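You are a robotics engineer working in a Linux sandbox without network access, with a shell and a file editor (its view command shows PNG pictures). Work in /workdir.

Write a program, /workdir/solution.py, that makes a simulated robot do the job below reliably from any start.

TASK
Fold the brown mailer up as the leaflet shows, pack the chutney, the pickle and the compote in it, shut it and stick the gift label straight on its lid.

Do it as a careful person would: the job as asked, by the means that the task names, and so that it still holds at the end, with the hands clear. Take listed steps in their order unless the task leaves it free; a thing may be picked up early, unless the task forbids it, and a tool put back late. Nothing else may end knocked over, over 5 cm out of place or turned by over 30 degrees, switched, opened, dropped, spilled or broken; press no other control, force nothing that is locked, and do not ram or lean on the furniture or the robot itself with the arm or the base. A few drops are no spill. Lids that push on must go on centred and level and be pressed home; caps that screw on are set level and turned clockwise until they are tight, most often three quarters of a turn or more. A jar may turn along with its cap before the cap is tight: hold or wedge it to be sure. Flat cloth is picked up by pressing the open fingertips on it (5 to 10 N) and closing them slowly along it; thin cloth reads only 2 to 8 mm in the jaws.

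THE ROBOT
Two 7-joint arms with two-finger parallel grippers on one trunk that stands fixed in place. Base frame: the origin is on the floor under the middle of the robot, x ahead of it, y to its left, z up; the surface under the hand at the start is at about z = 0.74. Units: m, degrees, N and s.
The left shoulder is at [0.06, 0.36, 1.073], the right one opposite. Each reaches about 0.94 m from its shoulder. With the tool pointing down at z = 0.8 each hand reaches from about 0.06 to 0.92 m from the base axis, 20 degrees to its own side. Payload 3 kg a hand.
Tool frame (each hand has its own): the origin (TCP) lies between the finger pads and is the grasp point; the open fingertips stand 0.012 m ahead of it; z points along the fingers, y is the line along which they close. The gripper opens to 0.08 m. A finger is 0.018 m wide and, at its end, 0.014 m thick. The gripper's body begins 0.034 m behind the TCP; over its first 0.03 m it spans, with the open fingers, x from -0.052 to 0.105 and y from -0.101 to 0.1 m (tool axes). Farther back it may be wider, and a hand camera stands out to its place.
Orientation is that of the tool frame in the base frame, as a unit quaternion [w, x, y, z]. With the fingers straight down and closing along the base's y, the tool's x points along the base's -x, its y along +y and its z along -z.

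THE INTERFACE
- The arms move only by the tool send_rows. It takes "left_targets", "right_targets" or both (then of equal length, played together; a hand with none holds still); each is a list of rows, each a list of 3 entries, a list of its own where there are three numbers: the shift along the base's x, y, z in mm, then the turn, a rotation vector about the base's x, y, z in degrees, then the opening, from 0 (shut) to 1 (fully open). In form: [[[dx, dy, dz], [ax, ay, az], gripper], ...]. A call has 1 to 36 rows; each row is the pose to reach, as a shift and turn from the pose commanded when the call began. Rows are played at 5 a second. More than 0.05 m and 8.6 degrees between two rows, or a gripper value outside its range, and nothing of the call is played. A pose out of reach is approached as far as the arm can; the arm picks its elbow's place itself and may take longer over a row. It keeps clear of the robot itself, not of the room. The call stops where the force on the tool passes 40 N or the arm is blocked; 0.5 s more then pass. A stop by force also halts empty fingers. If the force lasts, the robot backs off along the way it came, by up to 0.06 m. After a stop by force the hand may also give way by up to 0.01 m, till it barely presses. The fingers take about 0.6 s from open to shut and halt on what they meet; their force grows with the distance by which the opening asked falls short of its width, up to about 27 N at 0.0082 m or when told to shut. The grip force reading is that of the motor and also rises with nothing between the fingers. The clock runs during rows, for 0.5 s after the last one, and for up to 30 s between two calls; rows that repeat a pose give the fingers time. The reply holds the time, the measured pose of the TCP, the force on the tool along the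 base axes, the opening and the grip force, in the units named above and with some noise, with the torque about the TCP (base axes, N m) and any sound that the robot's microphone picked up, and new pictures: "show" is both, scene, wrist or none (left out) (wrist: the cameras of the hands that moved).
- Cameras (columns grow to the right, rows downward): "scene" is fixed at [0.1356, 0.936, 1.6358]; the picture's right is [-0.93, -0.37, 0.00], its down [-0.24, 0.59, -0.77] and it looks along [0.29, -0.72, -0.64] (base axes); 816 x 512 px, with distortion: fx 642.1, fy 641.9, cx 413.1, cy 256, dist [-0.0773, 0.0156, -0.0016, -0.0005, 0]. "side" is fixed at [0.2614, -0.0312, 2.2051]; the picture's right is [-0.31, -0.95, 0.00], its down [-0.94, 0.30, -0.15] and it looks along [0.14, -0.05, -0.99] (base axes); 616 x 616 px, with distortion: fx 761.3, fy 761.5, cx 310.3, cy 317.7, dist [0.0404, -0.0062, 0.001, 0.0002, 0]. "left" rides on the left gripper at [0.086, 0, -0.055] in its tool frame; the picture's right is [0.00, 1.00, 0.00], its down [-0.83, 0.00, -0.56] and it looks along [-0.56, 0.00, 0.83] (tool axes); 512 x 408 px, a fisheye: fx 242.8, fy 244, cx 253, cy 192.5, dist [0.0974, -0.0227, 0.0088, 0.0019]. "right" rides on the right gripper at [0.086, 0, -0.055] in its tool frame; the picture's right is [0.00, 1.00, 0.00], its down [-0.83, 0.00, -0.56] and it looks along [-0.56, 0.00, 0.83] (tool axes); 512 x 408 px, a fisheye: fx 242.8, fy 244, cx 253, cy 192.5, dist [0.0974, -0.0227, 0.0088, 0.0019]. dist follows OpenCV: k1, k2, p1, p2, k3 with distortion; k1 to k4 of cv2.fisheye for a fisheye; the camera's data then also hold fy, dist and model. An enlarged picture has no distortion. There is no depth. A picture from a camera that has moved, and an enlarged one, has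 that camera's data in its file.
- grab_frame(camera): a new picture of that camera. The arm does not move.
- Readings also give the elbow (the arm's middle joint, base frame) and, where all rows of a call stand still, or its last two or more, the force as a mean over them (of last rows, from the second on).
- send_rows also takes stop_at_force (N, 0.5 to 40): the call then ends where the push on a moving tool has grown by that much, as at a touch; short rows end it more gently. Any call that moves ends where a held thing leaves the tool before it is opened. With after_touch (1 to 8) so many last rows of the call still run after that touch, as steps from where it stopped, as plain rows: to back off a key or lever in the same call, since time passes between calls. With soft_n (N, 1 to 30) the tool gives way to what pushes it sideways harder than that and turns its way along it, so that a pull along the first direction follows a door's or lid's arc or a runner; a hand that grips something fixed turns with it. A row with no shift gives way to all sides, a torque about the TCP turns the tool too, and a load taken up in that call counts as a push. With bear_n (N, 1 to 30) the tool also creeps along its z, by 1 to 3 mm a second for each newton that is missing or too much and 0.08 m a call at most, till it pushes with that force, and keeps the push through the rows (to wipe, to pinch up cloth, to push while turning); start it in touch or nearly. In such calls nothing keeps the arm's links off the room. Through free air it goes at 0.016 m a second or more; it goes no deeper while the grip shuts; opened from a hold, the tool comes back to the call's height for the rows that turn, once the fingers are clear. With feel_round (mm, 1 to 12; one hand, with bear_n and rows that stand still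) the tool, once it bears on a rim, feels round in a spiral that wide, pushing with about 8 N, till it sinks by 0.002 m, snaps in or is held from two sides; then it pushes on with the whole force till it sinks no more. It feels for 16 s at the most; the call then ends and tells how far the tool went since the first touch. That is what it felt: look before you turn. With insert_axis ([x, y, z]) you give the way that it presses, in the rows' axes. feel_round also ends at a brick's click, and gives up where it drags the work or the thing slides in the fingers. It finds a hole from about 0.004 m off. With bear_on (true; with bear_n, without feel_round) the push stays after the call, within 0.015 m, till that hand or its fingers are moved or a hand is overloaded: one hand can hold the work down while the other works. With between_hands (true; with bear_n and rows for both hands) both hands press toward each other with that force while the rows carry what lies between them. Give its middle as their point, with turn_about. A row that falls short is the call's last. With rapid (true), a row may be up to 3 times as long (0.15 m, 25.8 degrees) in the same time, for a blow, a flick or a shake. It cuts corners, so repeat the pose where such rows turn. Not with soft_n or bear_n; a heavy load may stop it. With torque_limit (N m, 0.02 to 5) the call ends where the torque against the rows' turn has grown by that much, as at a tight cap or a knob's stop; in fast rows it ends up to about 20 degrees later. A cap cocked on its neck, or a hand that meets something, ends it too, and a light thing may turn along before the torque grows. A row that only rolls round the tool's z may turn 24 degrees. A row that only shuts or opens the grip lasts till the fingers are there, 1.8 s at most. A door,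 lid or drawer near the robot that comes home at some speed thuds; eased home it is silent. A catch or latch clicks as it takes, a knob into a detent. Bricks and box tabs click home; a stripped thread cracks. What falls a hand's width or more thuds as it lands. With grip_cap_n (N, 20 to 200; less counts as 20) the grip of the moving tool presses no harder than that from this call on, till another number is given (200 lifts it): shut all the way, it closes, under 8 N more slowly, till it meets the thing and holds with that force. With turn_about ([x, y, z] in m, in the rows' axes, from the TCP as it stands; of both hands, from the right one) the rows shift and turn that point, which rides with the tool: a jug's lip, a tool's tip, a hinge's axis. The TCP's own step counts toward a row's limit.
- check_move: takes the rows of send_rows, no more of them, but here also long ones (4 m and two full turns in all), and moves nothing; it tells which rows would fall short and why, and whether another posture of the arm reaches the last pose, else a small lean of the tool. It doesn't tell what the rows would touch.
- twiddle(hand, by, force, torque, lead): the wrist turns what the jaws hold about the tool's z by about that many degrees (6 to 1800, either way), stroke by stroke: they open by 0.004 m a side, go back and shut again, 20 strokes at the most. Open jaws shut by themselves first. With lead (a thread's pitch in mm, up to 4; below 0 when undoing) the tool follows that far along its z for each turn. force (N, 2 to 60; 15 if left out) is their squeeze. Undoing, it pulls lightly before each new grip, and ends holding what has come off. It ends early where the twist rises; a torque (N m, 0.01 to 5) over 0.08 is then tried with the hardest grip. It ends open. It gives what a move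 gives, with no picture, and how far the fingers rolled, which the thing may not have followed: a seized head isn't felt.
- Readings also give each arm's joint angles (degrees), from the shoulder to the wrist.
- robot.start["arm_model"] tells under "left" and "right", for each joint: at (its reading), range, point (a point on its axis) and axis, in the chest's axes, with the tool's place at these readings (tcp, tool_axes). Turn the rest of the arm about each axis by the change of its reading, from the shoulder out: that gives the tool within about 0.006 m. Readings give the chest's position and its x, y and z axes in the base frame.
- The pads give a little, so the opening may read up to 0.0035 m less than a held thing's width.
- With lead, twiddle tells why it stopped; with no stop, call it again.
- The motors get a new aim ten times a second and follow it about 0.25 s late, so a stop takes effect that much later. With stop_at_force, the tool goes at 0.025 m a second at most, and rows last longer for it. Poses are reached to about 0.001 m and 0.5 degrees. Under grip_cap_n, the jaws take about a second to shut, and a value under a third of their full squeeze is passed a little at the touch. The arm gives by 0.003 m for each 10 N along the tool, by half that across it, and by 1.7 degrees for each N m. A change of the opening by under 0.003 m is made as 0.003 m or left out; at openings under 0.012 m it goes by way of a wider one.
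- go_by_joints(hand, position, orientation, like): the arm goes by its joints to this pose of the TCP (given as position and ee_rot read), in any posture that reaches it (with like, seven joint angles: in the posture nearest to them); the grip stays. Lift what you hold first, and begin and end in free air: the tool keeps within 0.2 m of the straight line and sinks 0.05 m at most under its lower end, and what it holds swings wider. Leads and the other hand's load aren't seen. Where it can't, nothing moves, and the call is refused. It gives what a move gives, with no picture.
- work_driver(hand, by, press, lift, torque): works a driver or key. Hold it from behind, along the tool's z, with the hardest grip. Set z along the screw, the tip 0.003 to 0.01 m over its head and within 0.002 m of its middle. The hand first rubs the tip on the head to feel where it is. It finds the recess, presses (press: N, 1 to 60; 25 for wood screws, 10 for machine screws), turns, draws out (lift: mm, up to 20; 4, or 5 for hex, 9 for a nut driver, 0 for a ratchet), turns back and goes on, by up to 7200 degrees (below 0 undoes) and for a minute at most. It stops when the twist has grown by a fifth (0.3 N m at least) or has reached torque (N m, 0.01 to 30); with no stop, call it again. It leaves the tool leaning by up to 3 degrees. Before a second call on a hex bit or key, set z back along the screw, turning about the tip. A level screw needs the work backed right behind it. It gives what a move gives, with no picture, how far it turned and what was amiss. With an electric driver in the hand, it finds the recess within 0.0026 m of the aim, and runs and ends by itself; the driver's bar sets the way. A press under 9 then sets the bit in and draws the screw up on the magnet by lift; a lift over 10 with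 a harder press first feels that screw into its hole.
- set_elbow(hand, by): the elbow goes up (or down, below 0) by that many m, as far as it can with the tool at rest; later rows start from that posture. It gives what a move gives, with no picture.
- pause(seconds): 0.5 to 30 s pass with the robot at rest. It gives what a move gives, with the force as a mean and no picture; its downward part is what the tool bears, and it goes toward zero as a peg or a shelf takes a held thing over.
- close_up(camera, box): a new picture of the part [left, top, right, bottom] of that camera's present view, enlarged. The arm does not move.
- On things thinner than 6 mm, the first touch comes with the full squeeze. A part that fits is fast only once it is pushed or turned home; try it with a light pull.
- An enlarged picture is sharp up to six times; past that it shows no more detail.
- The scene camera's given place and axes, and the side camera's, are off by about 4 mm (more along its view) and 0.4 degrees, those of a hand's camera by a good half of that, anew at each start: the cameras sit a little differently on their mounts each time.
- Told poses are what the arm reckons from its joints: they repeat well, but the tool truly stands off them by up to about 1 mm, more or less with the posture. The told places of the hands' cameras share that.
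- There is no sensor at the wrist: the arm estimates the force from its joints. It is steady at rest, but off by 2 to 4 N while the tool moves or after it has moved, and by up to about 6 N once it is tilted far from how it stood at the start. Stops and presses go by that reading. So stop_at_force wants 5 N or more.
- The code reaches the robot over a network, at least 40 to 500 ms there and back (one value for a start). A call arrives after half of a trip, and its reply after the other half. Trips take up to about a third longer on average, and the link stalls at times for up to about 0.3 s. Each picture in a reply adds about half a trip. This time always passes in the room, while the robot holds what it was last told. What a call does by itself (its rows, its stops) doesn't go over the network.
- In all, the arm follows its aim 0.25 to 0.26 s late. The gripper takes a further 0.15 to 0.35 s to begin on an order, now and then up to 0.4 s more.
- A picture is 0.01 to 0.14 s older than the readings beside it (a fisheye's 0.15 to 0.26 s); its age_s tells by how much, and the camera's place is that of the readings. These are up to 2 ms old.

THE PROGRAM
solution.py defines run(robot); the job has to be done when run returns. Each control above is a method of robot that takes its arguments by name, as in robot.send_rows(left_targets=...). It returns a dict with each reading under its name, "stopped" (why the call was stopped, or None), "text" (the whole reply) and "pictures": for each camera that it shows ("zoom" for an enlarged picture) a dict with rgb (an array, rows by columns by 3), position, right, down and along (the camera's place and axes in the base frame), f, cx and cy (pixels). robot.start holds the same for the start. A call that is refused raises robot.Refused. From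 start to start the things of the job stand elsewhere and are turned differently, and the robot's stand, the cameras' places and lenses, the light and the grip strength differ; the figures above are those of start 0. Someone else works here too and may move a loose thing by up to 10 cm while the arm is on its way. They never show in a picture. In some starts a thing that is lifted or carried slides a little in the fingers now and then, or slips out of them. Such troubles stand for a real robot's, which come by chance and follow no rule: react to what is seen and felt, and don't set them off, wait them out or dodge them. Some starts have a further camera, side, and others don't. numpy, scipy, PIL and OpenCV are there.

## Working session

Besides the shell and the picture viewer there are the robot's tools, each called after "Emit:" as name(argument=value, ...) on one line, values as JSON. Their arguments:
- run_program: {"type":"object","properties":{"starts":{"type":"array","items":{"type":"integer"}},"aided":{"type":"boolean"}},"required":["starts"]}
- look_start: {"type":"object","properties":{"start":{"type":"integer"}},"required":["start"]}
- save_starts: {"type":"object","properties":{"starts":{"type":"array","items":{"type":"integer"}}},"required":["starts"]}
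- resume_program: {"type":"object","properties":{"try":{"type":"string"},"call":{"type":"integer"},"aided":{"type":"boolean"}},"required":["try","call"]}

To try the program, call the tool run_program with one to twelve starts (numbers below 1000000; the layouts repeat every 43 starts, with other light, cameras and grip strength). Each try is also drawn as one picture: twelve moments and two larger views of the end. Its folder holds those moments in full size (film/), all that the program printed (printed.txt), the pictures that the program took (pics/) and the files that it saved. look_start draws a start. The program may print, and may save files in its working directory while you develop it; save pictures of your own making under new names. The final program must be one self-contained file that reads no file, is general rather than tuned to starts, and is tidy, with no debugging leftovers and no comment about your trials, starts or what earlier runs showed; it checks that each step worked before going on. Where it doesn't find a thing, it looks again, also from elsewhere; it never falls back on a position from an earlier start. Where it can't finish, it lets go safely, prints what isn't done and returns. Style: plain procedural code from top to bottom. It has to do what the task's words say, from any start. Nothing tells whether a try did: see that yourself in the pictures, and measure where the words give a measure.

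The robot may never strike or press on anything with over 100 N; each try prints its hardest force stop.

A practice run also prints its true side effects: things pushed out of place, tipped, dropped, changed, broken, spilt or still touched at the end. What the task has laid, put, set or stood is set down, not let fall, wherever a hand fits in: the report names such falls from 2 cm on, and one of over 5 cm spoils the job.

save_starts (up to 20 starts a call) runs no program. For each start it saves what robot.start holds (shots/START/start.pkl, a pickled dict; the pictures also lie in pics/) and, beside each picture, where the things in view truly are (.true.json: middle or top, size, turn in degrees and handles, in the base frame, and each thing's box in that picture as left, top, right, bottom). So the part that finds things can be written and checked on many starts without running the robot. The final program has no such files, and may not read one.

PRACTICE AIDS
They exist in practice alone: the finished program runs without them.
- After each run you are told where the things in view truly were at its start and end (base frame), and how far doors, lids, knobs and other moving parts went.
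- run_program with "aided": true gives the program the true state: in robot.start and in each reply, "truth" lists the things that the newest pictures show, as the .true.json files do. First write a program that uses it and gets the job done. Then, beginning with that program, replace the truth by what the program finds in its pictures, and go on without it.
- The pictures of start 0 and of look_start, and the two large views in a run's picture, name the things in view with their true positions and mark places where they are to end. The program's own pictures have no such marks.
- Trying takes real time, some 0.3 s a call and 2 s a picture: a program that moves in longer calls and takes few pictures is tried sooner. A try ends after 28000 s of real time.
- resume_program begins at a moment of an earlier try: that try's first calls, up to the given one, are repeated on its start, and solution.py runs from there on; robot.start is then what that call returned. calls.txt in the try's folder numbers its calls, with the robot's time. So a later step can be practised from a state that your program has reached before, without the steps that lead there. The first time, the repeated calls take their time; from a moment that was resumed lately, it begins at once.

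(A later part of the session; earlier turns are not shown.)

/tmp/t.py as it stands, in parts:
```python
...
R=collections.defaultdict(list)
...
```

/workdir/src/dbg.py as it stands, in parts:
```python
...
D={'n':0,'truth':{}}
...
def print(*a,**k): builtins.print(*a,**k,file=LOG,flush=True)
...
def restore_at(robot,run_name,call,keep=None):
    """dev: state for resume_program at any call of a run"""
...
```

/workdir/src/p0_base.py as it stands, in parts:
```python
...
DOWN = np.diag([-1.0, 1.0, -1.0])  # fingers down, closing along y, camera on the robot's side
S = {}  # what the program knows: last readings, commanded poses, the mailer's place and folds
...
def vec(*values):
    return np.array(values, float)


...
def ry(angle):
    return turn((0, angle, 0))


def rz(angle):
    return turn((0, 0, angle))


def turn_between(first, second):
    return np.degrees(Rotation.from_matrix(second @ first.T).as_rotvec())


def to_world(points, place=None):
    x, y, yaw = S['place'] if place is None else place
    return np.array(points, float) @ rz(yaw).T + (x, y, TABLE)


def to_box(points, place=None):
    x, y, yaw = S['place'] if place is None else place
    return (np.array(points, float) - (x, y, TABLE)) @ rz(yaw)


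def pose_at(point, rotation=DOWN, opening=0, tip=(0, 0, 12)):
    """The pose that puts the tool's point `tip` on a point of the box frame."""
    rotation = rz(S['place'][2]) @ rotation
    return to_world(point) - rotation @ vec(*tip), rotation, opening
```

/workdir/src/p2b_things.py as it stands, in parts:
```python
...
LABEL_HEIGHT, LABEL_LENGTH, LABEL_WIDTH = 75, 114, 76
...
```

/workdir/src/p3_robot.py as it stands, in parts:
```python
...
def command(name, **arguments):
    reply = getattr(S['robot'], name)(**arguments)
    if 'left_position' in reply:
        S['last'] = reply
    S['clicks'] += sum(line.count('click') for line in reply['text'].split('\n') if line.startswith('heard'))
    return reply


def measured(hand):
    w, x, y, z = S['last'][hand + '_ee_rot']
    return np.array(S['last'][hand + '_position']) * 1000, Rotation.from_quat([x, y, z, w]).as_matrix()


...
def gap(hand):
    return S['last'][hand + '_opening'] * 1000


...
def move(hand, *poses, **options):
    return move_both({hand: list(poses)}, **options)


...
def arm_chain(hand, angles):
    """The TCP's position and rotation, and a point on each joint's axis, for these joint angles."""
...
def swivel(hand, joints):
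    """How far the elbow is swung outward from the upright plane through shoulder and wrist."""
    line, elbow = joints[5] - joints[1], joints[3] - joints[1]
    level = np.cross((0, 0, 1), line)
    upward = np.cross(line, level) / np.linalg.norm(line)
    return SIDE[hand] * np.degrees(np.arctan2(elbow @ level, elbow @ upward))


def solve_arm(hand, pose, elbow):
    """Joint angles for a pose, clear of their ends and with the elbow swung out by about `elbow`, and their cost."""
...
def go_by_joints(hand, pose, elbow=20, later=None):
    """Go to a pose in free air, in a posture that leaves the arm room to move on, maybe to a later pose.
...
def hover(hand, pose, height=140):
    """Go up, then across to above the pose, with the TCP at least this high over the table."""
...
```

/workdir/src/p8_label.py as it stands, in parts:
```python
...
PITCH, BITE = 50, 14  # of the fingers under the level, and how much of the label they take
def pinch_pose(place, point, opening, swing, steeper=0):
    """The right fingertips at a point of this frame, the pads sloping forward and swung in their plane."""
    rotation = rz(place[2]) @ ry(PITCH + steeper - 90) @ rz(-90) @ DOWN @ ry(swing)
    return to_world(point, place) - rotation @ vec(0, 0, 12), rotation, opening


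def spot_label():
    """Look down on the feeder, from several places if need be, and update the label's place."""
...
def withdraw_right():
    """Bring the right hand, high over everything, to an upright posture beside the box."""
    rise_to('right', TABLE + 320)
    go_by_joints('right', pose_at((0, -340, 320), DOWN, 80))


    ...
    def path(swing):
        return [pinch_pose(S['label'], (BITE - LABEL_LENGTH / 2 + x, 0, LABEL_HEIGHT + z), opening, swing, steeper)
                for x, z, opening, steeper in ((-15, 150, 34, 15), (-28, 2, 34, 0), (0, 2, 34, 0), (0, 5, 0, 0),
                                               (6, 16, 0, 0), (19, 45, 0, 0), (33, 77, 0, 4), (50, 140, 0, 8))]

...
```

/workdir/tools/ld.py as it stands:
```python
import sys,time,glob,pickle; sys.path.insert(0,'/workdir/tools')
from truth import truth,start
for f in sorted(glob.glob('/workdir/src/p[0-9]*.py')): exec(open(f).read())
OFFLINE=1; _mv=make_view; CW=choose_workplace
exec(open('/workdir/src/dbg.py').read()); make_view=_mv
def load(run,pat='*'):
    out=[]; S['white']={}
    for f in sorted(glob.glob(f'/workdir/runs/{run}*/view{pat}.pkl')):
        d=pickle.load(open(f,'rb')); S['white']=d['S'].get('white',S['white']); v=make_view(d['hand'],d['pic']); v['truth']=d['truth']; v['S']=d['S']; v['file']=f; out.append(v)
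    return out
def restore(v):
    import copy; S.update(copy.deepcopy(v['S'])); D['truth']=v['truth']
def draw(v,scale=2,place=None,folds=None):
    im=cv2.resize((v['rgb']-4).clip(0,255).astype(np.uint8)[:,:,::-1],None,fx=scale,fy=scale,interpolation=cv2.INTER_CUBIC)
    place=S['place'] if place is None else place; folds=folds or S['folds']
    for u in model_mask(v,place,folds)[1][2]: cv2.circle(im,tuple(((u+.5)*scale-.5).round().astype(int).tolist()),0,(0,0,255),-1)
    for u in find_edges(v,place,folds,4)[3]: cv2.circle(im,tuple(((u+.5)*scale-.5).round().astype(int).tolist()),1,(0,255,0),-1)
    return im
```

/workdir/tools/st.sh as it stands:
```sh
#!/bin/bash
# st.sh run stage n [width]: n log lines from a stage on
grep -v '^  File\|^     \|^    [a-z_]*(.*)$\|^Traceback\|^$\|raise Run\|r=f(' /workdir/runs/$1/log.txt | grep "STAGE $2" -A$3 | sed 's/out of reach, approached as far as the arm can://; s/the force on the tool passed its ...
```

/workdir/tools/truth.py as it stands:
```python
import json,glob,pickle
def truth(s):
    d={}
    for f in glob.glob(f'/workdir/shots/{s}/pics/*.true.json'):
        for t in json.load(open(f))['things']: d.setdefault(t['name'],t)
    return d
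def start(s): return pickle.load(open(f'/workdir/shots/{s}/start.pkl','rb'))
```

View /workdir/view/a.png

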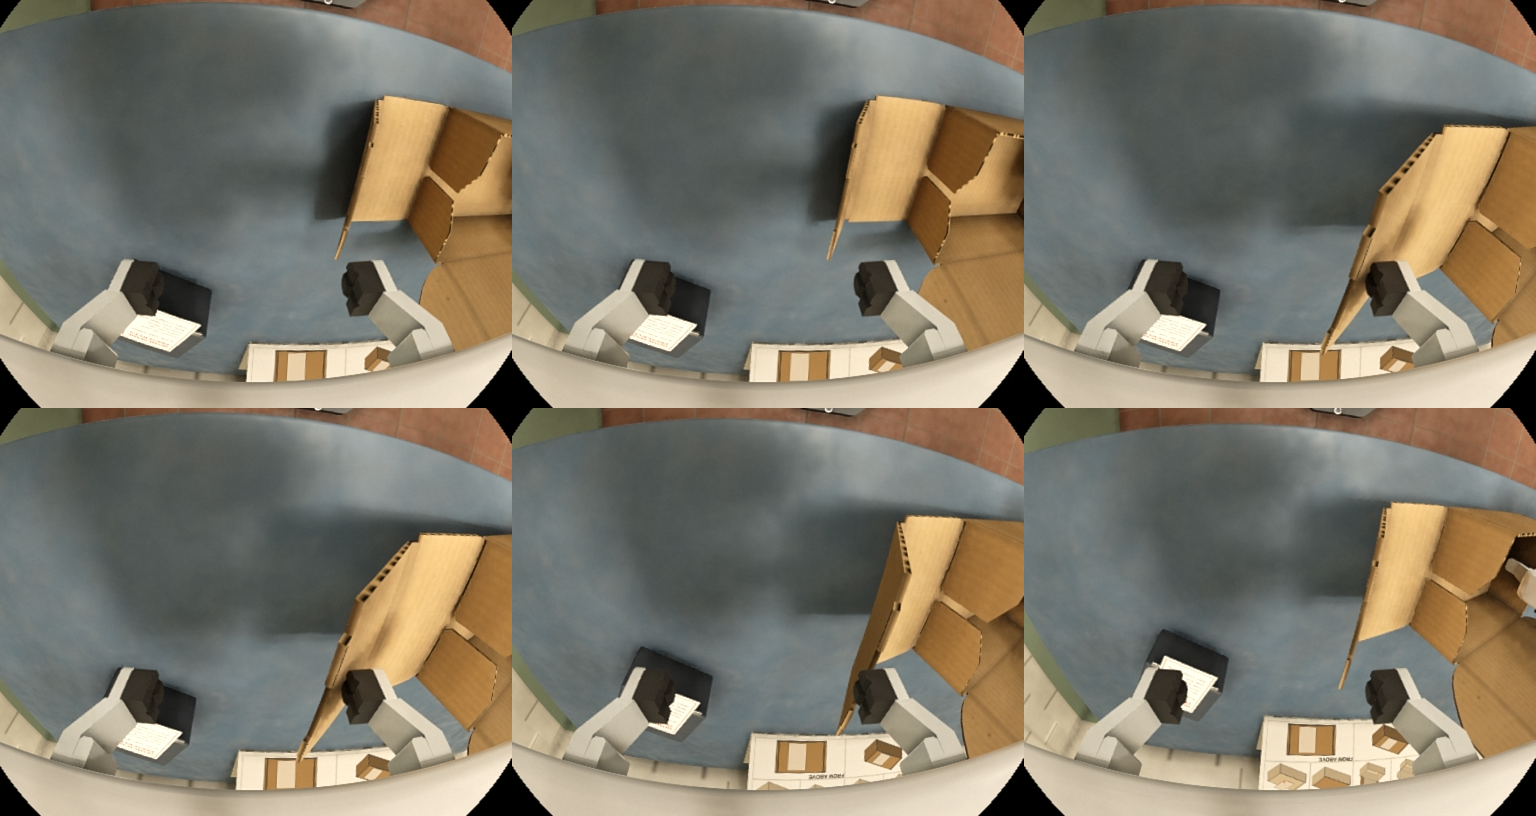

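```bash
cd /workdir && for d in runs/09[58]_* runs/11[03]_*; do s=$(grep '] peel_label' $d/log.txt | tail -1 | awk '{print $4}'); [ -z "$s" ] && continue; echo "$(basename $d) swing=$s stops=$(grep 'STAGE 8' -A40 $d/log.txt | grep -c STOP) refused=$(grep 'STAGE 8' -A40 $d/log.txt | grep -c REFUSED) short=$(grep 'STAGE 8' -A40 $d/log.txt | grep -c SHORT) $(grep '] spot_label' $d/log.txt | tail -1 | sed 's/.*gift//; s/  */ /g; s/z\[.*//') -> $(grep '] lay_label' $d/log.txt | tail -1 | sed 's/.*sw//; s/  */ /g;s/z\[.*//')"; done; tail -3 runs/113_start148/calls.txt; ls runs/113_start148/pics | head -3
```

```text
095_start16 swing=0 stops=1 refused=0 short=2 [ 189. -450. 75.] yaw13  ->  [-10, -17] gift[ 6. -17. 70.]t2 yaw-0 
095_start35 swing=0 stops=2 refused=0 short=0 [ 182. -504. 75.] yaw-31  ->  [-12, -8] gift[ -1. -22. 70.]t2 yaw0 
095_start38 swing=20 stops=0 refused=0 short=0 [ 135. -390. 75.] yaw7  ->  [-10, 12] gift[ 1. -18. 70.]t3 yaw-1 
095_start41 swing=0 stops=0 refused=0 short=0 [ 338. -509. 75.] yaw-35  ->  [-3, 2] gift[ 1. -20. 70.]t2 yaw-1 
098_start14 swing=0 stops=0 refused=1 short=0 [ 48. -381. 75.] yaw-33  ->  [-11, 48] gift[ 3. -22. 70.]t2 yaw-0 
098_start28 swing=0 stops=0 refused=0 short=0 [ 207. -335. 75.] yaw-39  ->  [-5, -7] gift[ 6. -19. 70.]t2 yaw-0 
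098_start39 swing=0 stops=1 refused=0 short=0 [ 145. -336. 75.] yaw39  ->  [-11, -2] gift[ -1. -20. 70.]t2 yaw-0 
098_start9 swing=0 stops=0 refused=1 short=0 [ 174. -345. 75.] yaw-10  ->  [-7, 33] gift[ 2. -21. 70.]t2 yaw0 
110_start0 swing=35 stops=1 refused=1 short=0 [ -44. -495. 75.] yaw-9  ->  [-15, -75] gift[ -3. -17. 70.]t2 yaw-0 
110_start1 swing=0 stops=0 refused=1 short=0 [ 215. -379. 75.] yaw14  ->  [-10, -58] gift[ 1. -21. 70.]t2 yaw0 
110_start17 swing=0 stops=0 refused=1 short=0 [ 189. -227. 75.] yaw34  ->  [-10, -60] gift[ -0. -20. 71.]t1 yaw-0 
110_start20 swing=20 stops=0 refused=1 short=0 [ 38. -313. 75.] yaw8  ->  [-10, -50] gift[ 0. -22. 70.]t2 yaw-1 
110_start23 swing=0 stops=0 refused=0 short=0 [ 217. -381. 75.] yaw-35  ->  [-13, -6] gift[ 4. -21. 70.]t2 yaw-1 
110_start25 swing=0 stops=0 refused=0 short=0 [ 57. -508. 75.] yaw15  ->  [-15, -2] gift[ 0. -18. 70.]t2 yaw-0 
110_start3 swing=20 stops=0 refused=1 short=0 [ 207. -371. 75.] yaw5  ->  [-15, -32] gift[ 2. -21. 70.]t4 yaw-0 
110_start4 swing=0 stops=0 refused=0 short=0 [ 219. -471. 75.] yaw34  ->  [-9, -9] gift[ 6. -22. 70.]t2 yaw1 
110_start40 swing=0 stops=0 refused=0 short=0 [ 61. -471. 75.] yaw-21  ->  [-9, -1] gift[ 2. -22. 70.]t2 yaw-0 
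110_start5 swing=0 stops=0 refused=0 short=0 [ 141. -442. 75.] yaw-32  ->  [-10, -1] gift[ 3. -21. 71.]t1 yaw-1 
110_start7 swing=0 stops=0 refused=0 short=0 [ -5. -512. 75.] yaw15  ->  [-16, -2] gift[ -0. -17. 70.]t2 yaw-0 
110_start8 swing=0 stops=0 refused=0 short=0 [ 186. -320. 75.] yaw-35  ->  [-12, -1] gift[ -0. -20. 70.]t2 yaw-0 
113_start131 swing=35 stops=0 refused=1 short=0 [ -26. -405. 75.] yaw20  ->  [-9, -30] gift[ -5. -19. 70.]t2 yaw-1 
113_start135 swing=0 stops=0 refused=0 short=0 [ 76. -366. 75.] yaw29  ->  [-10, -3] gift[ 1. -20. 70.]t2 yaw-0 
113_start139 swing=20 stops=0 refused=0 short=0 [ 146. -361. 75.] yaw11  ->  [-9, -4] gift[ -2. -19. 70.]t2 yaw-1 
113_start140 swing=0 stops=0 refused=0 short=0 [ 156. -387. 75.] yaw-19  ->  [-9, 0] gift[ -4. -22. 71.]t1 yaw-0 
113_start144 swing=0 stops=0 refused=0 short=0 [ 122. -463. 75.] yaw-41  ->  [-13, 56] gift[ -1. -21. 70.]t2 yaw-1 
113_start147 swing=0 stops=0 refused=1 short=0 [ 115. -505. 75.] yaw15  ->  [-13, -47] gift[ 6. -19. 70.]t2 yaw1 
113_start148 swing=20 stops=1 refused=3 short=2 [ 268. -333. 75.] yaw8  ->  [-11, 1] gift[-38. -40. 184.]t61 yaw-2 
113_start150 swing=0 stops=0 refused=1 short=0 [ 207. -349. 75.] yaw-2  ->  [-11, -50] gift[ -4. -20. 71.]t1 yaw-0 
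113_start153 swing=0 stops=0 refused=1 short=0 [ 118. -456. 75.] yaw26  ->  [-10, -60] gift[ -4. -19. 70.]t2 yaw-1 
113_start155 swing=20 stops=1 refused=3 short=1 [ 233. -342. 75.] yaw9  ->  [-14, 2] gift[ 22. -21. 71.]t2 yaw2 
113_start156 swing=0 stops=0 refused=0 short=0 [ 228. -373. 75.] yaw-27  ->  [-11, -5] gift[ 4. -20. 70.]t2 yaw-1 
523 814.2 s send_rows
524 814.3 s grab_frame
525 814.4 s grab_frame
000_left.json
000_left.png
000_right.json
```

```bash
cd /workdir && cat > /tmp/a.py <<'E'
exec(open('/workdir/tools/ld.py').read())
P=builtins.print
S.update(pickle.load(open('/workdir/runs/113_start148/stage8.pkl','rb'))['S'])
P(S['place'],S['label'],S['last']['right_joint angles'])
low, high = np.array(S['arm_model']['right']['range']).T
def sols(pose,elbow):
    out=[]
    def misses(angles):
        position, rotation, joints = arm_chain('right', angles)
        return np.r_[position - pose[0], 3 * turn_between(pose[1], rotation), 0.1 * (swivel('right', joints) - elbow),
                     0.3 * np.maximum(18 - np.minimum(angles - low, high - angles), 0)]
    for j5 in (-140,-70,0,70,140):
      for roll in (-180,-135,-45,45,100):
        r=least_squares(misses, vec(0, 25, 10, 130, j5, 25, roll), bounds=(low + 2, high - 2), max_nfev=80)
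        if r.cost<30 and not any(abs(r.x-o[1]).max()<8 for o in out): out.append((r.cost,r.x))
    return sorted(out,key=lambda o:o[0])
for swing in (0,20,-20,35):
    P('swing',swing)
    for name,pose in (('peel',pinch_pose(S['label'],(-43,0,77),0,swing)),('peeled',pinch_pose(S['label'],(7,0,215),0,swing,8)),('lay0',pinch_pose(S['place'],(1,-20,220),0,swing)),('lay1',pinch_pose(S['place'],(-40,-20,87),0,swing))):
        for c,x in sols(pose,10)[:3]: P('  ',name,round(c,1),x.round(),round(swivel('right',arm_chain('right',x)[2])))
E
python3 /tmp/a.py
```

```text
[474.   22.4   3.5] [ 764.6 -293.7   11.3] [-35.8, 23.6, 22.2, 127.8, 68.9, 92.7, 31.2]
swing 0
   peel 0.0 [ -17.   42.   17.   99. -146.   -2. -143.] 11
   peel 0.2 [  2.  39.   7.  99. 146.  -2. -62.] 4
   peel 1.9 [ -9.  39.  14. 124.   2. -21.  75.] 9
   peeled 0.0 [-18.  27.  23. 113. -20.  11.  97.] 10
   lay0 0.0 [ -34.   10.   78.  138.  -83.   33. -162.] 10
   lay0 9.8 [ 96.  27. -44. 114. 146. -26.  -6.] -18
   lay0 13.8 [-47. -42. 101. 142.  50.   9. 104.] -41
   lay1 0.0 [  16.   20.   30.  138. -106.   35. -134.] 10
   lay1 5.1 [ 98.  38. -31. 135.  82. -19.  77.] -20
   lay1 7.9 [107.  44. -43. 127. 115. -11.  47.] -29
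swing 20
   peel 0.0 [-11.  36.  17. 111.  93.  17. -16.] 10
   peel 2.4 [ -32.   56.   28.   89. -135.  -21. -169.] 24
   peel 3.8 [-48.  55.  45. 119. -36.  -6.  82.] 38
   peeled 0.0 [-17.  27.  22. 107.  40.  25.  40.] 10
   lay0 0.0 [ -31.   11.   66.  135. -118.    9. -136.] 10
   lay0 2.5 [ 71.   7. -22. 150.  26. -21. 101.] -3
   lay0 2.7 [106.  16. -57. 127. 146.  -3. -13.] -13
   lay1 0.1 [   3.   22.   37.  137. -147.   24. -105.] 13
   lay1 14.4 [118.  46. -61. 135. 153.  19.   7.] -39
swing -20
   peel 0.0 [ -12.   36.   17.  111. -116.   23. -167.] 10
   peel 4.6 [ 33.  45. -18. 118.  47. -22.  60.] -13
   peel 7.5 [ 47.  53. -36.  97. 146.  -6. -30.] -29
   peeled 4.9 [ 46.  32. -42. 113.  -3.  11. 102.] -21
   lay0 0.0 [   0.   12.   53.  129.  -69.   59. -167.] 10
   lay1 0.0 [  29.   24.   26.  131.  -79.   54. -149.] 10
swing 35
   peel 0.0 [-16.  38.  16. 109.  79.  36.  -9.] 10
   peeled 0.0 [-19.  31.  20. 101.  51.  42.  28.] 10
   lay0 0.5 [ 34.   4.  10. 133. 147.   9. -28.] 1
   lay0 2.2 [ -45.   31.   77.  133. -148.    9. -123.] 30
   lay0 12.1 [-24.  19.  63. 153.   2. -31. 102.] 17
   lay1 11.0 [ 99.  27. -50. 141. 158.  34. -20.] -21
   lay1 18.5 [ -41.   60.   67.  140. -159.   32. -136.] 55
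```

```bash
cd /workdir && cat tools/truth.py | head -30; cat > /tmp/a.py <<'E'
exec(open('/workdir/tools/ld.py').read())
P=builtins.print
S.update(pickle.load(open('/workdir/runs/113_start148/stage8.pkl','rb'))['S'])
low, high = np.array(S['arm_model']['right']['range']).T
def pp(place, point, roll, swing, steeper=0):
    rotation = rz(place[2]) @ ry(PITCH + steeper - 90) @ rz(roll) @ DOWN @ ry(swing)
    return to_world(point, place) - rotation @ vec(0, 0, 12), rotation, 0
for k in range(43):
    t=truth(k); l=t['gift label']; place=vec(l['centre'][0]*1000,l['centre'][1]*1000,l['yaw']%180-90)
    out=[]
    for swing in (0,20,-20):
        x,c=solve_arm('right',pp(place,(-71,0,77),90,swing),10)
        out.append(f"{c:.1f} {x.round().astype(int) if swing==0 else x[4:].round().astype(int)}")
    P(k,place.round(),*out)
for swing in (0,20,-20):
  for p in ((1,-20,220),(-40,-20,87),(-75,-20,87)):
    x,c=solve_arm('right',pp(vec(465,30,0),p,90,swing),10); P(swing,p,round(c,1),x.round())
E
python3 /tmp/a.py
```

```text
import json,glob,pickle
def truth(s):
    d={}
    for f in glob.glob(f'/workdir/shots/{s}/pics/*.true.json'):
        for t in json.load(open(f))['things']: d.setdefault(t['name'],t)
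    return d
def start(s): return pickle.load(open(f'/workdir/shots/{s}/start.pkl','rb'))
0 [ 458. -481.   -4.] 35.0 [ -94  -51  102  171  146   54 -202] 8.3 [-153   36   44] 14.3 [ -57  -25 -109]
1 [ 705. -357.   18.] 5.5 [ -40   37   32  140  -11  -25 -116] 0.0 [-146   19   31] 3.1 [  60    7 -193]
2 [ 435. -367.   20.] 383.2 [ -82  -46   97  172  133   55 -207] 65.5 [-162   34   27] 2.3 [-113  -16  -68]
3 [ 698. -330.    9.] 15.3 [ -18   32   18  142    0  -31 -105] 0.0 [-129   27   27] 2.0 [-56 -19 -78]
4 [ 663. -473.   33.] 3.7 [ -78   44   58  135   34    0 -192] 16.6 [  -4  -31 -150] 1.0 [  37   36 -193]
5 [ 602. -409.  -32.] 0.0 [ -35   18   34  144 -121   31   52] 0.0 [-90  48  35] 543.8 [  0 -31 -65]
6 [ 535. -333.   29.] 24.1 [ -76   38   56  167   -7  -31 -146] 11.0 [-157   35    3] 4.5 [-141  -22  -24]
7 [ 484. -500.   19.] 6.2 [ -99   34   42  163  -52  -23 -122] 17.1 [-157   28  -30] 3.5 [  29   18 -193]
8 [ 663. -291.  -32.] 0.0 [ -10   25   24  131 -101   36   44] 0.0 [-76  56  30] 81.4 [  2 -31 -38]
9 [ 633. -328.  -11.] 46.3 [ 51  32 -39 152   2 -31 -59] 0.0 [-106   42   32] 220.0 [   0  -31 -101]
10 [ 600. -333.   10.] 225.0 [ -34   24   31  158    0  -31 -109] 0.0 [-138   32   38] 6.4 [ -31  -24 -110]
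11 [ 608. -358.  -21.] 20.0 [ 59  35 -44 156  10 -31 -52] 0.0 [-98  46  34] 498.1 [  0 -31 -83]
12 [ 583. -459.   14.] 11.6 [ -75   36   46  158  -14  -30 -131] 5.9 [-154   32    8] 4.6 [  45    5 -192]
13 [ 683. -342.  -29.] 0.0 [ -17   26   24  130 -110   31   43] 0.0 [-84  51  28] 141.9 [  1 -31 -57]
14 [ 509. -304.  -34.] 0.0 [ -35   12   54  155 -106   41   60] 0.0 [-76  56  44] 0.1 [-146   33   89]
15 [ 626. -436.  -36.] 0.0 [ -33   21   29  139 -117   31   49] 0.0 [-88  50  33] 382.5 [  0 -31 -61]
16 [ 658. -447.   15.] 5.5 [ -61   37   39  146  -17  -25 -122] 1.9 [-150   25   15] 3.1 [  53   10 -193]
17 [ 649. -197.   34.] 8.6 [ -30   36   36  146  -10  -28 -120] 0.3 [-147   24   27] 4.3 [  55    3 -192]
18 [ 603. -486.   18.] 3.3 [ -78   37   42  150  -32  -22 -122] 7.3 [-153   27   -5] 2.7 [  43   16 -193]
19 [ 763. -293.   12.] 4.2 [ -11   37   15  130    0  -25 -105] 0.0 [-121   24   18] 1.5 [-121  -19   -7]
20 [ 500. -280.    8.] 6.9 [ -83   32   76  161 -154   32   34] 1.4 [-128   35   48] 21.3 [ 137   58 -201]
21 [ 690. -319.    0.] 27.4 [ 15  30  -9 143   2 -31 -83] 0.0 [-116   34   27] 7.9 [ 126   40 -197]
22 [ 519. -395.   39.] 1.4 [-85  38  39 149 -92 -17 -89] 314.8 [  -1  -31 -167] 2.9 [  25   25 -193]
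23 [ 693. -358.  -32.] 0.0 [ -17   27   23  128 -107   31   41] 0.0 [-82  52  27] 99.3 [  1 -31 -54]
24 [ 578. -420.   26.] 4.1 [ -79   37   46  156  -31  -22 -128] 553.9 [   0  -31 -135] 3.2 [  39   16 -193]
25 [ 558. -470.   19.] 5.9 [ -85   36   46  158  -29  -24 -129] 10.8 [-155   30  -10] 3.5 [  39   13 -192]
26 [ 711. -304.   12.] 10.7 [ -16   33   18  139    0  -30 -106] 0.0 [-129   26   26] 1.4 [-73 -18 -62]
27 [ 705. -345.  -25.] 0.0 [ -18   28   22  126 -113   27   40] 0.0 [-87  48  25] 98.5 [  0 -31 -69]
28 [ 673. -348.  -39.] 0.0 [-14  26  23 129 -99  37  44] 0.0 [-74  57  29] 49.7 [  2 -31 -36]
29 [ 757. -349.  -12.] 0.0 [ -19   33   18  116 -123   15   34] 0.0 [-99  39  18] 8.1 [ -8 -28 -91]
30 [ 710. -456.  -25.] 0.0 [ -30   29   21  124 -125   20   40] 0.0 [-98  42  23] 34.9 [ -1 -31 -92]
31 [ 422. -424.   -8.] 49.7 [  54  -36  -98  172 -162   29   25] 13.0 [-143   23   79] 401.9 [ 123   51 -207]
32 [ 604. -302.  -10.] 0.0 [ -28   18   34  143 -137   25   54] 0.0 [-104   44   34] 384.4 [  0 -31 -97]
33 [ 487. -341.   27.] 45.5 [ -84  -61  101  169  137   72 -206] 19.4 [-162   36    8] 3.0 [-129  -20  -42]
34 [ 643. -432.  -35.] 0.0 [ -31   22   27  136 -116   30   47] 0.0 [-88  49  31] 307.0 [  0 -31 -63]
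35 [ 661. -456.  -29.] 0.0 [ -34   24   25  133 -126   24   46] 0.0 [-97  45  29] 192.7 [  0 -31 -85]
36 [ 678. -351.  -22.] 0.0 [ -22   25   24  131 -121   26   44] 0.0 [-93  46  28] 181.3 [  0 -31 -78]
37 [ 436. -425.   30.] 11.7 [-101   31   38  169  -66  -23 -123] 26.1 [-158   25  -47] 7.7 [  21   20 -193]
38 [ 594. -354.    7.] 262.0 [ -34   23   29  159    0  -31 -107] 0.0 [-138   32   38] 7.7 [ -28  -25 -113]
39 [ 600. -307.   39.] 2.7 [ -63   37   42  151  -39  -20 -120] 422.2 [   0  -31 -135] 2.7 [  40   18 -193]
40 [ 516. -438.  -21.] 0.5 [ -81   16   67  158 -148   30   56] 0.2 [-114   42   42] 14.5 [ 146   47 -198]
41 [ 829. -473.  -35.] 0.0 [-17  42  12 101 -92  23  19] 0.0 [-78  49   9] 0.0 [-135    2   55]
42 [ 705. -343.  -25.] 0.0 [ -17   28   22  126 -113   27   40] 0.0 [-87  48  25] 98.1 [  0 -31 -68]
0 (1, -20, 220) 0.0 [-31.  10.  78. 137. -80.  37.  20.]
0 (-40, -20, 87) 0.0 [  19.   20.   30.  137. -100.   38.   47.]
0 (-75, -20, 87) 0.0 [ 20.  18.  33. 141. -99.  39.  49.]
20 (1, -20, 220) 0.0 [  6.  13.  50. 127. -66.  62.  15.]
20 (-40, -20, 87) 0.0 [ 33.  25.  25. 129. -75.  57.  32.]
20 (-75, -20, 87) 0.0 [ 34.  23.  27. 132. -73.  58.  35.]
-20 (1, -20, 220) 0.0 [ -35.   10.   72.  137. -113.   13.   44.]
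-20 (-40, -20, 87) 0.0 [  13.   20.   30.  138. -141.   25.   78.]
-20 (-75, -20, 87) 0.0 [  12.   18.   34.  142. -139.   28.   79.]
```

Emit:
resume_program(try="113_start148", call=448, aided=true)

```text
start 148: the program ran to its end; ended at 813 s after 80 calls; force stops 1, the hardest at 40 N; side effects: none; picture: runs/114_start148/film.png
truly, at the start (base frame, m): brown mailer middle [0.48, 0.062, 0.741], turned -88.0 degrees; chutney middle [0.431, 0.378, 0.762], turned -180.0 degrees; brown mailer inside top [0.484, 0.063, 0.743], turned -88.0 degrees; pickle middle [0.79, 0.25, 0.762], turned -25.0 degrees; compote middle [0.635, 0.305, 0.762], turned 60.0 degrees; gift label middle [0.763, -0.293, 0.815], turned -78.0 degrees; brown mailer right wall top middle [0.487, -0.118, 0.741], turned to 0.0 degrees (shut 90.0, open 0.0); brown mailer right outer wall middle [0.485, -0.08, 0.741], turned to 0.0 degrees (shut 90.0, open 0.0); brown mailer right inner wall middle [0.488, -0.156, 0.741], turned to 0.0 degrees (shut 90.0, open 0.0); brown mailer right back ear middle [0.585, -0.069, 0.741], turned to 0.0 degrees (shut 90.0, open 0.0); brown mailer right front ear middle [0.385, -0.076, 0.741], turned to -0.0 degrees (shut 90.0, open 0.0); brown mailer right lid wing middle [0.686, -0.053, 0.741], turned to 0.0 degrees (shut 90.0, open 0.0); brown mailer back wall middle [0.581, 0.066, 0.741], turned to -0.0 degrees (shut 90.0, open 0.0); brown mailer left inner wall middle [0.472, 0.28, 0.741], turned to 0.0 degrees (shut 90.0, open 0.0); brown mailer left wall top middle [0.473, 0.243, 0.741], turned to 0.0 degrees (shut 90.0, open 0.0); brown mailer front wall middle [0.379, 0.059, 0.741], turned to 0.0 degrees (shut 90.0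, open 0.0)
truly, at the end (base frame, m): brown mailer middle [0.473, 0.022, 0.741], turned -86.0 degrees; brown mailer inside top [0.477, 0.022, 0.743], turned -86.0 degrees; gift label middle [0.741, -0.384, 1.06], turned 17.0 degrees; brown mailer left wall top middle [0.466, 0.127, 0.811], turned to 86.5 degrees (shut 90.0, open 0.0); brown mailer left outer wall middle [0.466, 0.13, 0.776], turned to 89.6 degrees (shut 90.0, open 0.0); brown mailer left lid wing middle [0.467, 0.117, 0.782], turned to 93.4 degrees (shut 90.0, open 0.0); brown mailer left inner wall middle [0.466, 0.123, 0.777], turned to 92.9 degrees (shut 90.0, open 0.0); brown mailer left front ear middle [0.429, 0.124, 0.775], turned to 89.6 degrees (shut 90.0, open 0.0); label feeder middle [0.788, -0.287, 0.777], turned -78.0 degrees; brown mailer lid middle [0.473, 0.022, 0.808], turned to 90.9 degrees (shut 90.0, open 0.0); brown mailer back wall middle [0.539, 0.026, 0.776], turned to 91.1 degrees (shut 90.0, open 0.0); brown mailer front wall middle [0.406, 0.018, 0.776], turned to 89.3 degrees (shut 90.0, open 0.0); brown mailer tuck flap middle [0.409, 0.018, 0.775], turned to 88.7 degrees (shut 90.0, open 0.0); brown mailer right wall top middle [0.48, -0.083, 0.811], turned to 87.2 degrees (shut 90.0, open 0.0)
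truly, parts that move: brown mailer right wall top turns from 90 (shut) to 0 (open) degrees: 0 at the start, -0.3 to 88.5 on the way, 87.2 at the end; brown mailer right outer wall turns from 90 (shut) to 0 (open) degrees: 0 at the start, 0 to 90.4 on the way, 89.6 at the end; brown mailer right inner wall turns from 90 (shut) to 0 (open) degrees: 0 at the start, 0 to 140 on the way, 92.2 at the end; brown mailer right back ear turns from 90 (shut) to 0 (open) degrees: 0 at the start, 0 to 172 on the way, 89.6 at the end; brown mailer right front ear turns from 90 (shut) to 0 (open) degrees: -0 at the start, -0 to 172 on the way, 89.6 at the end; brown mailer right lid wing turns from 90 (shut) to 0 (open) degrees: 0 at the start, -7 to 172 on the way, 101.9 at the end; brown mailer back wall turns from 90 (shut) to 0 (open) degrees: -0 at the start, -0 to 91.8 on the way, 91.1 at the end; brown mailer left inner wall turns from 90 (shut) to 0 (open) degrees: 0 at the start, 0 to 140.5 on the way, 92.9 at the end
resume (np.float64(0.49855577202825196), '/workdir/runs/113_start148/stage8.pkl')
FAILED in stick_label RuntimeError('the label is not on its feeder')
```

```bash
cd /workdir && cat src/x_hold.py; cat mk.sh; tools/st.sh 114_start148 8 12 200; python3 - <<'E'
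import sys; sys.path.insert(0,'/workdir/tools')
from truth import *
import numpy as np
t=truth(19)
for n,x in t.items():
    if 'mailer' not in n: print(n,{k:v for k,v in x.items() if k not in('name','box')})
E
```

```text
_c3=command
def command(name,**k):
    r=_c3(name,**k)
    if name in('send_rows','go_by_joints','set_elbow'): note(name,k.get('by',''),tip_of('left').round(),np.round(r['left_joint angles']),np.round(r['left_elbow'],3)*1000)
    return r
def run(robot):
    restore_at(robot,'098_start9',331); command('grab_frame',camera='right')
    def palm(y, z): return pose_at((0, y, z), rx(-12) @ DOWN, 80, (0, -30, -35))
    move('left', palm(107, 180), palm(107, 82))
    for by in (0.3,-0.02,0.3,-0.01,-0.01,-0.02,0.3):
        command('set_elbow',hand='left',by=by)
    print(S['last']['text'][:300])
    move('left', palm(107, 180))
    go_by_joints('left', palm(107, 180),-15)
    for by in (-0.02,0.3,-0.02,0.3):
        command('set_elbow',hand='left',by=by)
#!/bin/bash
# mk.sh [x_name]: dev build (with dbg);  mk.sh final: the clean program
cd /workdir/src
if [ "$1" = final ]; then cat p[0-9]*.py > ../solution.py; else cat p[0-9]*.py dbg.py ${1:+$1.py} > ../solution.py; fi
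python3 -m py_compile ../solution.py && wc -l ../solution.py
== STAGE 8 stick_label after call 448
[457 736s] spot_label | [0.7 0.5 -0.4] lr=90/86 li=90/93 | F [-1 -1 1] [-2 -1 1] sw [-11, -7] gift[268 -333 75] yaw8 z[74 76]
[463 742s] label_drift 3.0692439792598614 | [0.7 0.5 -0.4] lr=90/86 li=90/93 | F [0 -1 1] [0 1 1] sw [-11, -9] gift[268 -333 75] yaw8 z[74 76]
[471 752s] label_drift nan | [0.7 0.5 -0.4] lr=90/86 li=90/93 | F [-1 -0 1] [2 -2 -2] sw [-11, -12] gift[294 -329 174]t66 yaw8 z[123 226]
[471 752s] peel_label 20 | [0.7 0.5 -0.4] lr=90/86 li=90/93 | F [-1 -0 1] [2 -2 -2] sw [-11, -12] gift[294 -329 174]t66 yaw8 z[123 226]
 REFUSED 473 go_by_joints it found no way there; nothing moved
 REFUSED 477 go_by_joints it found no way there; nothing moved
 REFUSED 481 go_by_joints it found no way there; nothing moved
[486 764s] observe ['left'] 247 1.00 | [0.5 0.7 -0.4] lr=90/86 rr=90/87 | F [-1 0 1] [1 -1 -2] sw [-11, -8]
 SHORT 488 right hand row 8 (row 8: joint 6, 7 at its end (1 is at the shoulder); short by 0.008 m and 1.0 degrees)
 mv 488 r[-15.6 -18.9 137 ] g0.3 F[3 -0 0] lr=86 rr=87
[491 773s] lay_label | [0.5 0.7 -0.5] lr=90/86 li=90/93 rr=90/87 | F [-1 -1 1] [2 -2 -3] sw [-11, 1] gift[-43 -34 182]t60 yaw0 z[134 230]
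[498 786s] observe ['left'] 310 1.00 | [2 0.4 -0 ] lr=90/86 li=90/93 rr=90/87 | F [-1 0 3] [-1 -2 -0] sw [19, 18]
chutney {'centre': [0.431, 0.378, 0.762], 'size': [0.052, 0.052, 0.045], 'yaw': -180.0, 'tilt': 0, 'foot_top_z': [0.74, 0.785]}
pickle {'centre': [0.79, 0.25, 0.762], 'size': [0.052, 0.052, 0.045], 'yaw': -25.0, 'tilt': 0, 'foot_top_z': [0.74, 0.785]}
compote {'centre': [0.635, 0.305, 0.762], 'size': [0.052, 0.052, 0.045], 'yaw': 60.0, 'tilt': 0, 'foot_top_z': [0.74, 0.785]}
gift label {'centre': [0.763, -0.293, 0.815], 'size': [0.076, 0.114, 0.0], 'yaw': -78.0, 'tilt': 0, 'foot_top_z': [0.814, 0.816]}
```

```bash
cd /workdir && cat > src/x_label.py <<'E'
def shot(tag):
    r=command('grab_frame',camera='right'); im=r['pictures']['right']['rgb'][120:408,60:450,::-1].copy()
    cv2.putText(im,tag,(5,20),0,0.6,(0,0,255),2); D.setdefault('ims',[]).append(im)
    l=D['truth'].get('gift label',{})
    lab=S['label']; p,R=measured('right')
    print(tag,'tip',to_box(p+R@vec(0,0,12),lab)+(57,0,-75),'g%.1f'%gap('right'),'F',np.array(S['last']['right_contact_force'])@rz(lab[2]),'grip',S['last']['right_grasp_force'],to_box(np.array(l.get('centre',(0,0,0)))*1000,lab),l.get('tilt'),l.get('foot_top_z'),l.get('size'))
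def run(robot):
    restore_at(robot,'113_start148',448)
    withdraw_right(); hover('left', pose_at((0, 260, 170), DOWN, 80)); spot_label()
    swing=20
    def at(x,z,opening,steeper=0): return pinch_pose(S['label'], (BITE - LABEL_LENGTH / 2 + x, 0, LABEL_HEIGHT + z), opening, swing, steeper)
    go_by_joints('right', at(-15,150,34,15), 10, at(-28,2,34))
    move('right',at(-28,2,34),speed=100); shot('before')
    move('right',at(0,2,34),speed=100); shot('under')
    for g in (28,22,17,13,9,5,0):
        move('right',at(0,5,g),dwell=4); shot('g%d'%g)
    for x,z in ((6,16),(19,45),(33,77)):
        move('right',at(x,z,0),speed=60); shot('peel%d'%z)
    ims=D['ims']; cv2.imwrite('sheet.png',np.vstack([np.hstack(ims[i:i+4]) for i in (0,4,8)]))
E
./mk.sh x_label
```

```text
1737 ../solution.py
```

Emit:
resume_program(try="113_start148", call=448, aided=true)

```text
start 148: the program ran to its end; ended at 761 s after 36 calls; force stops 0; side effects: jam label is still touched; picture: runs/115_start148/film.png
truly, at the start (base frame, m): brown mailer middle [0.48, 0.062, 0.741], turned -88.0 degrees; chutney middle [0.431, 0.378, 0.762], turned -180.0 degrees; brown mailer inside top [0.484, 0.063, 0.743], turned -88.0 degrees; pickle middle [0.79, 0.25, 0.762], turned -25.0 degrees; compote middle [0.635, 0.305, 0.762], turned 60.0 degrees; gift label middle [0.763, -0.293, 0.815], turned -78.0 degrees; brown mailer right wall top middle [0.487, -0.118, 0.741], turned to 0.0 degrees (shut 90.0, open 0.0); brown mailer right outer wall middle [0.485, -0.08, 0.741], turned to 0.0 degrees (shut 90.0, open 0.0); brown mailer right inner wall middle [0.488, -0.156, 0.741], turned to 0.0 degrees (shut 90.0, open 0.0); brown mailer right back ear middle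 [0.585, -0.069, 0.741], turned to 0.0 degrees (shut 90.0, open 0.0); brown mailer right front ear middle [0.385, -0.076, 0.741], turned to -0.0 degrees (shut 90.0, open 0.0); brown mailer right lid wing middle [0.686, -0.053, 0.741], turned to 0.0 degrees (shut 90.0, open 0.0); brown mailer back wall middle [0.581, 0.066, 0.741], turned to -0.0 degrees (shut 90.0, open 0.0); brown mailer left inner wall middle [0.472, 0.28, 0.741], turned to 0.0 degrees (shut 90.0, open 0.0); brown mailer left wall top middle [0.473, 0.243, 0.741], turned to 0.0 degrees (shut 90.0, open 0.0); brown mailer front wall middle [0.379, 0.059, 0.741], turned to 0.0 degrees (shut 90.0, open 0.0)
truly, at the end (base frame, m): brown mailer middle [0.473, 0.022, 0.741], turned -86.0 degrees; gift label middle [0.779, -0.289, 0.86], turned -78.0 degrees; label feeder middle [0.788, -0.288, 0.777], turned -78.0 degrees; brown mailer left wall top middle [0.466, 0.127, 0.811], turned to 86.5 degrees (shut 90.0, open 0.0); brown mailer left outer wall middle [0.466, 0.13, 0.776], turned to 89.6 degrees (shut 90.0, open 0.0); brown mailer left inner wall middle [0.466, 0.123, 0.777], turned to 92.9 degrees (shut 90.0, open 0.0); brown mailer left lid wing middle [0.467, 0.117, 0.782], turned to 93.4 degrees (shut 90.0, open 0.0); brown mailer left front ear middle [0.429, 0.124, 0.775], turned to 89.6 degrees (shut 90.0, open 0.0); brown mailer lid middle [0.473, 0.022, 0.808], turned to 90.9 degrees (shut 90.0, open 0.0); brown mailer back wall middle [0.539, 0.026, 0.776], turned to 91.1 degrees (shut 90.0, open 0.0); brown mailer tuck flap middle [0.409, 0.018, 0.775], turned to 88.7 degrees (shut 90.0, open 0.0); brown mailer front wall middle [0.406, 0.018, 0.776], turned to 89.3 degrees (shut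 90.0, open 0.0); brown mailer right wall top middle [0.48, -0.083, 0.811], turned to 87.2 degrees (shut 90.0, open 0.0); brown mailer right outer wall middle [0.48, -0.086, 0.776], turned to 89.6 degrees (shut 90.0, open 0.0); brown mailer right inner wall middle [0.48, -0.079, 0.777], turned to 92.2 degrees (shut 90.0, open 0.0)
truly, parts that move: brown mailer right wall top turns from 90 (shut) to 0 (open) degrees: 0 at the start, 0 to 87.2 on the way, 87.2 at the end; brown mailer right outer wall turns from 90 (shut) to 0 (open) degrees: 0 at the start, 0 to 89.6 on the way, 89.6 at the end; brown mailer right inner wall turns from 90 (shut) to 0 (open) degrees: 0 at the start, 0 to 92.2 on the way, 92.2 at the end; brown mailer right back ear turns from 90 (shut) to 0 (open) degrees: 0 at the start, 0 to 0 on the way, 0 at the end; brown mailer right front ear turns from 90 (shut) to 0 (open) degrees: -0 at the start, -0 to -0 on the way, -0 at the end; brown mailer right lid wing turns from 90 (shut) to 0 (open) degrees: 0 at the start, 0 to 101.9 on the way, 101.9 at the end; brown mailer back wall turns from 90 (shut) to 0 (open) degrees: -0 at the start, -0 to 91.1 on the way, 91.1 at the end; brown mailer left inner wall turns from 90 (shut) to 0 (open) degrees: 0 at the start, 0 to 92.9 on the way, 92.9 at the end
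```

```bash
cd /workdir && cut -c1-220 runs/115_start148/log.txt; cp runs/115_start148/sheet.png view/a.png
```

```text
[458 737s] spot_label  | [ 0.8  0.4 -0.2] lr=90/86 li=90/93 lw=90/93 rr=90/87 rw=90/102 | F [0. 1. 1.] [ 0. -1.  1.] sw [-11, -7] gift[ 269. -333.   75.] yaw8 z[74. 76.]
before tip [-13.6  -0.2   2.6] g33.8 F [ 1.  -1.1 -1.3] grip 0.1 [-0.9  0.7 75. ] 0 [0.814, 0.816] [0.076, 0.114, 0.0]
under tip [14.1  0.2  1.6] g33.8 F [-0.1 -0.6 -1.3] grip 0.1 [-0.9  0.7 75. ] 0 [0.814, 0.816] [0.076, 0.114, 0.0]
g28 tip [14.2  0.6  5. ] g27.8 F [ 0.5 -1.9 -1.9] grip 0.1 [-0.9  0.7 77. ] 0 [0.815, 0.819] [0.076, 0.114, 0.0]
g22 tip [14.1 -0.4  5.2] g21.9 F [ 0.4 -0.9 -1.2] grip 0.0 [-0.9  0.7 79. ] 0 [0.815, 0.823] [0.076, 0.114, 0.0]
g17 tip [13.9 -0.5  5.2] g17.0 F [ 0.1 -2.8 -0.6] grip 0.5 [-0.9  0.7 80. ] 0 [0.815, 0.826] [0.076, 0.114, 0.0]
g13 tip [13.6 -0.7  5.5] g13.0 F [-0.9  0.4 -2.6] grip 0.4 [ 0.1  0.4 81. ] 0 [0.815, 0.828] [0.076, 0.114, 0.0]
g9 tip [14.9 -0.5  9.2] g6.5 F [ 1.9 -0.1  6.5] grip 9.5 [ 2.2  1.  85. ] 0 [0.815, 0.834] [0.076, 0.114, 0.0]
  STOP 475 stopped in row 1 (right hand): the held thing left the tool; the commanded pose is now the measured 
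    mv 475 r[ 231.8 -339.1   88.3] g4.9 F[-0. -1. -2.] lr=86 lw=93 rr=87
g5 tip [17.8 -0.4 13.3] g4.9 F [-0.7 -1.4 -2.3] grip 0.1 [ 3.2  0.8 88. ] 4 [0.815, 0.84] [0.076, 0.114, 0.0]
g0 tip [20.1 -0.1 15.6] g0.8 F [12.5 -2.  14.5] grip 38.8 [ 5.4  1.3 89. ] 0 [0.815, 0.843] [0.076, 0.114, 0.0]
peel16 tip [21.2  0.1 16.8] g0.3 F [ 2.5 -0.7  0.8] grip 38.6 [ 4.4  1.6 90. ] 8 [0.815, 0.845] [0.076, 0.114, 0.0]
peel45 tip [33.   0.3 45. ] g0.3 F [-0.6 -1.6 -2.2] grip 38.8 [ 13.6   1.6 104. ] 29 [0.815, 0.873] [0.076, 0.114, 0.0]
peel77 tip [47.4 -0.6 77.7] g0.3 F [ 0.7 -0.4 -0.3] grip 39.0 [ 15.4   0.2 120. ] 60 [0.815, 0.905] [0.076, 0.114, 0.0]
```

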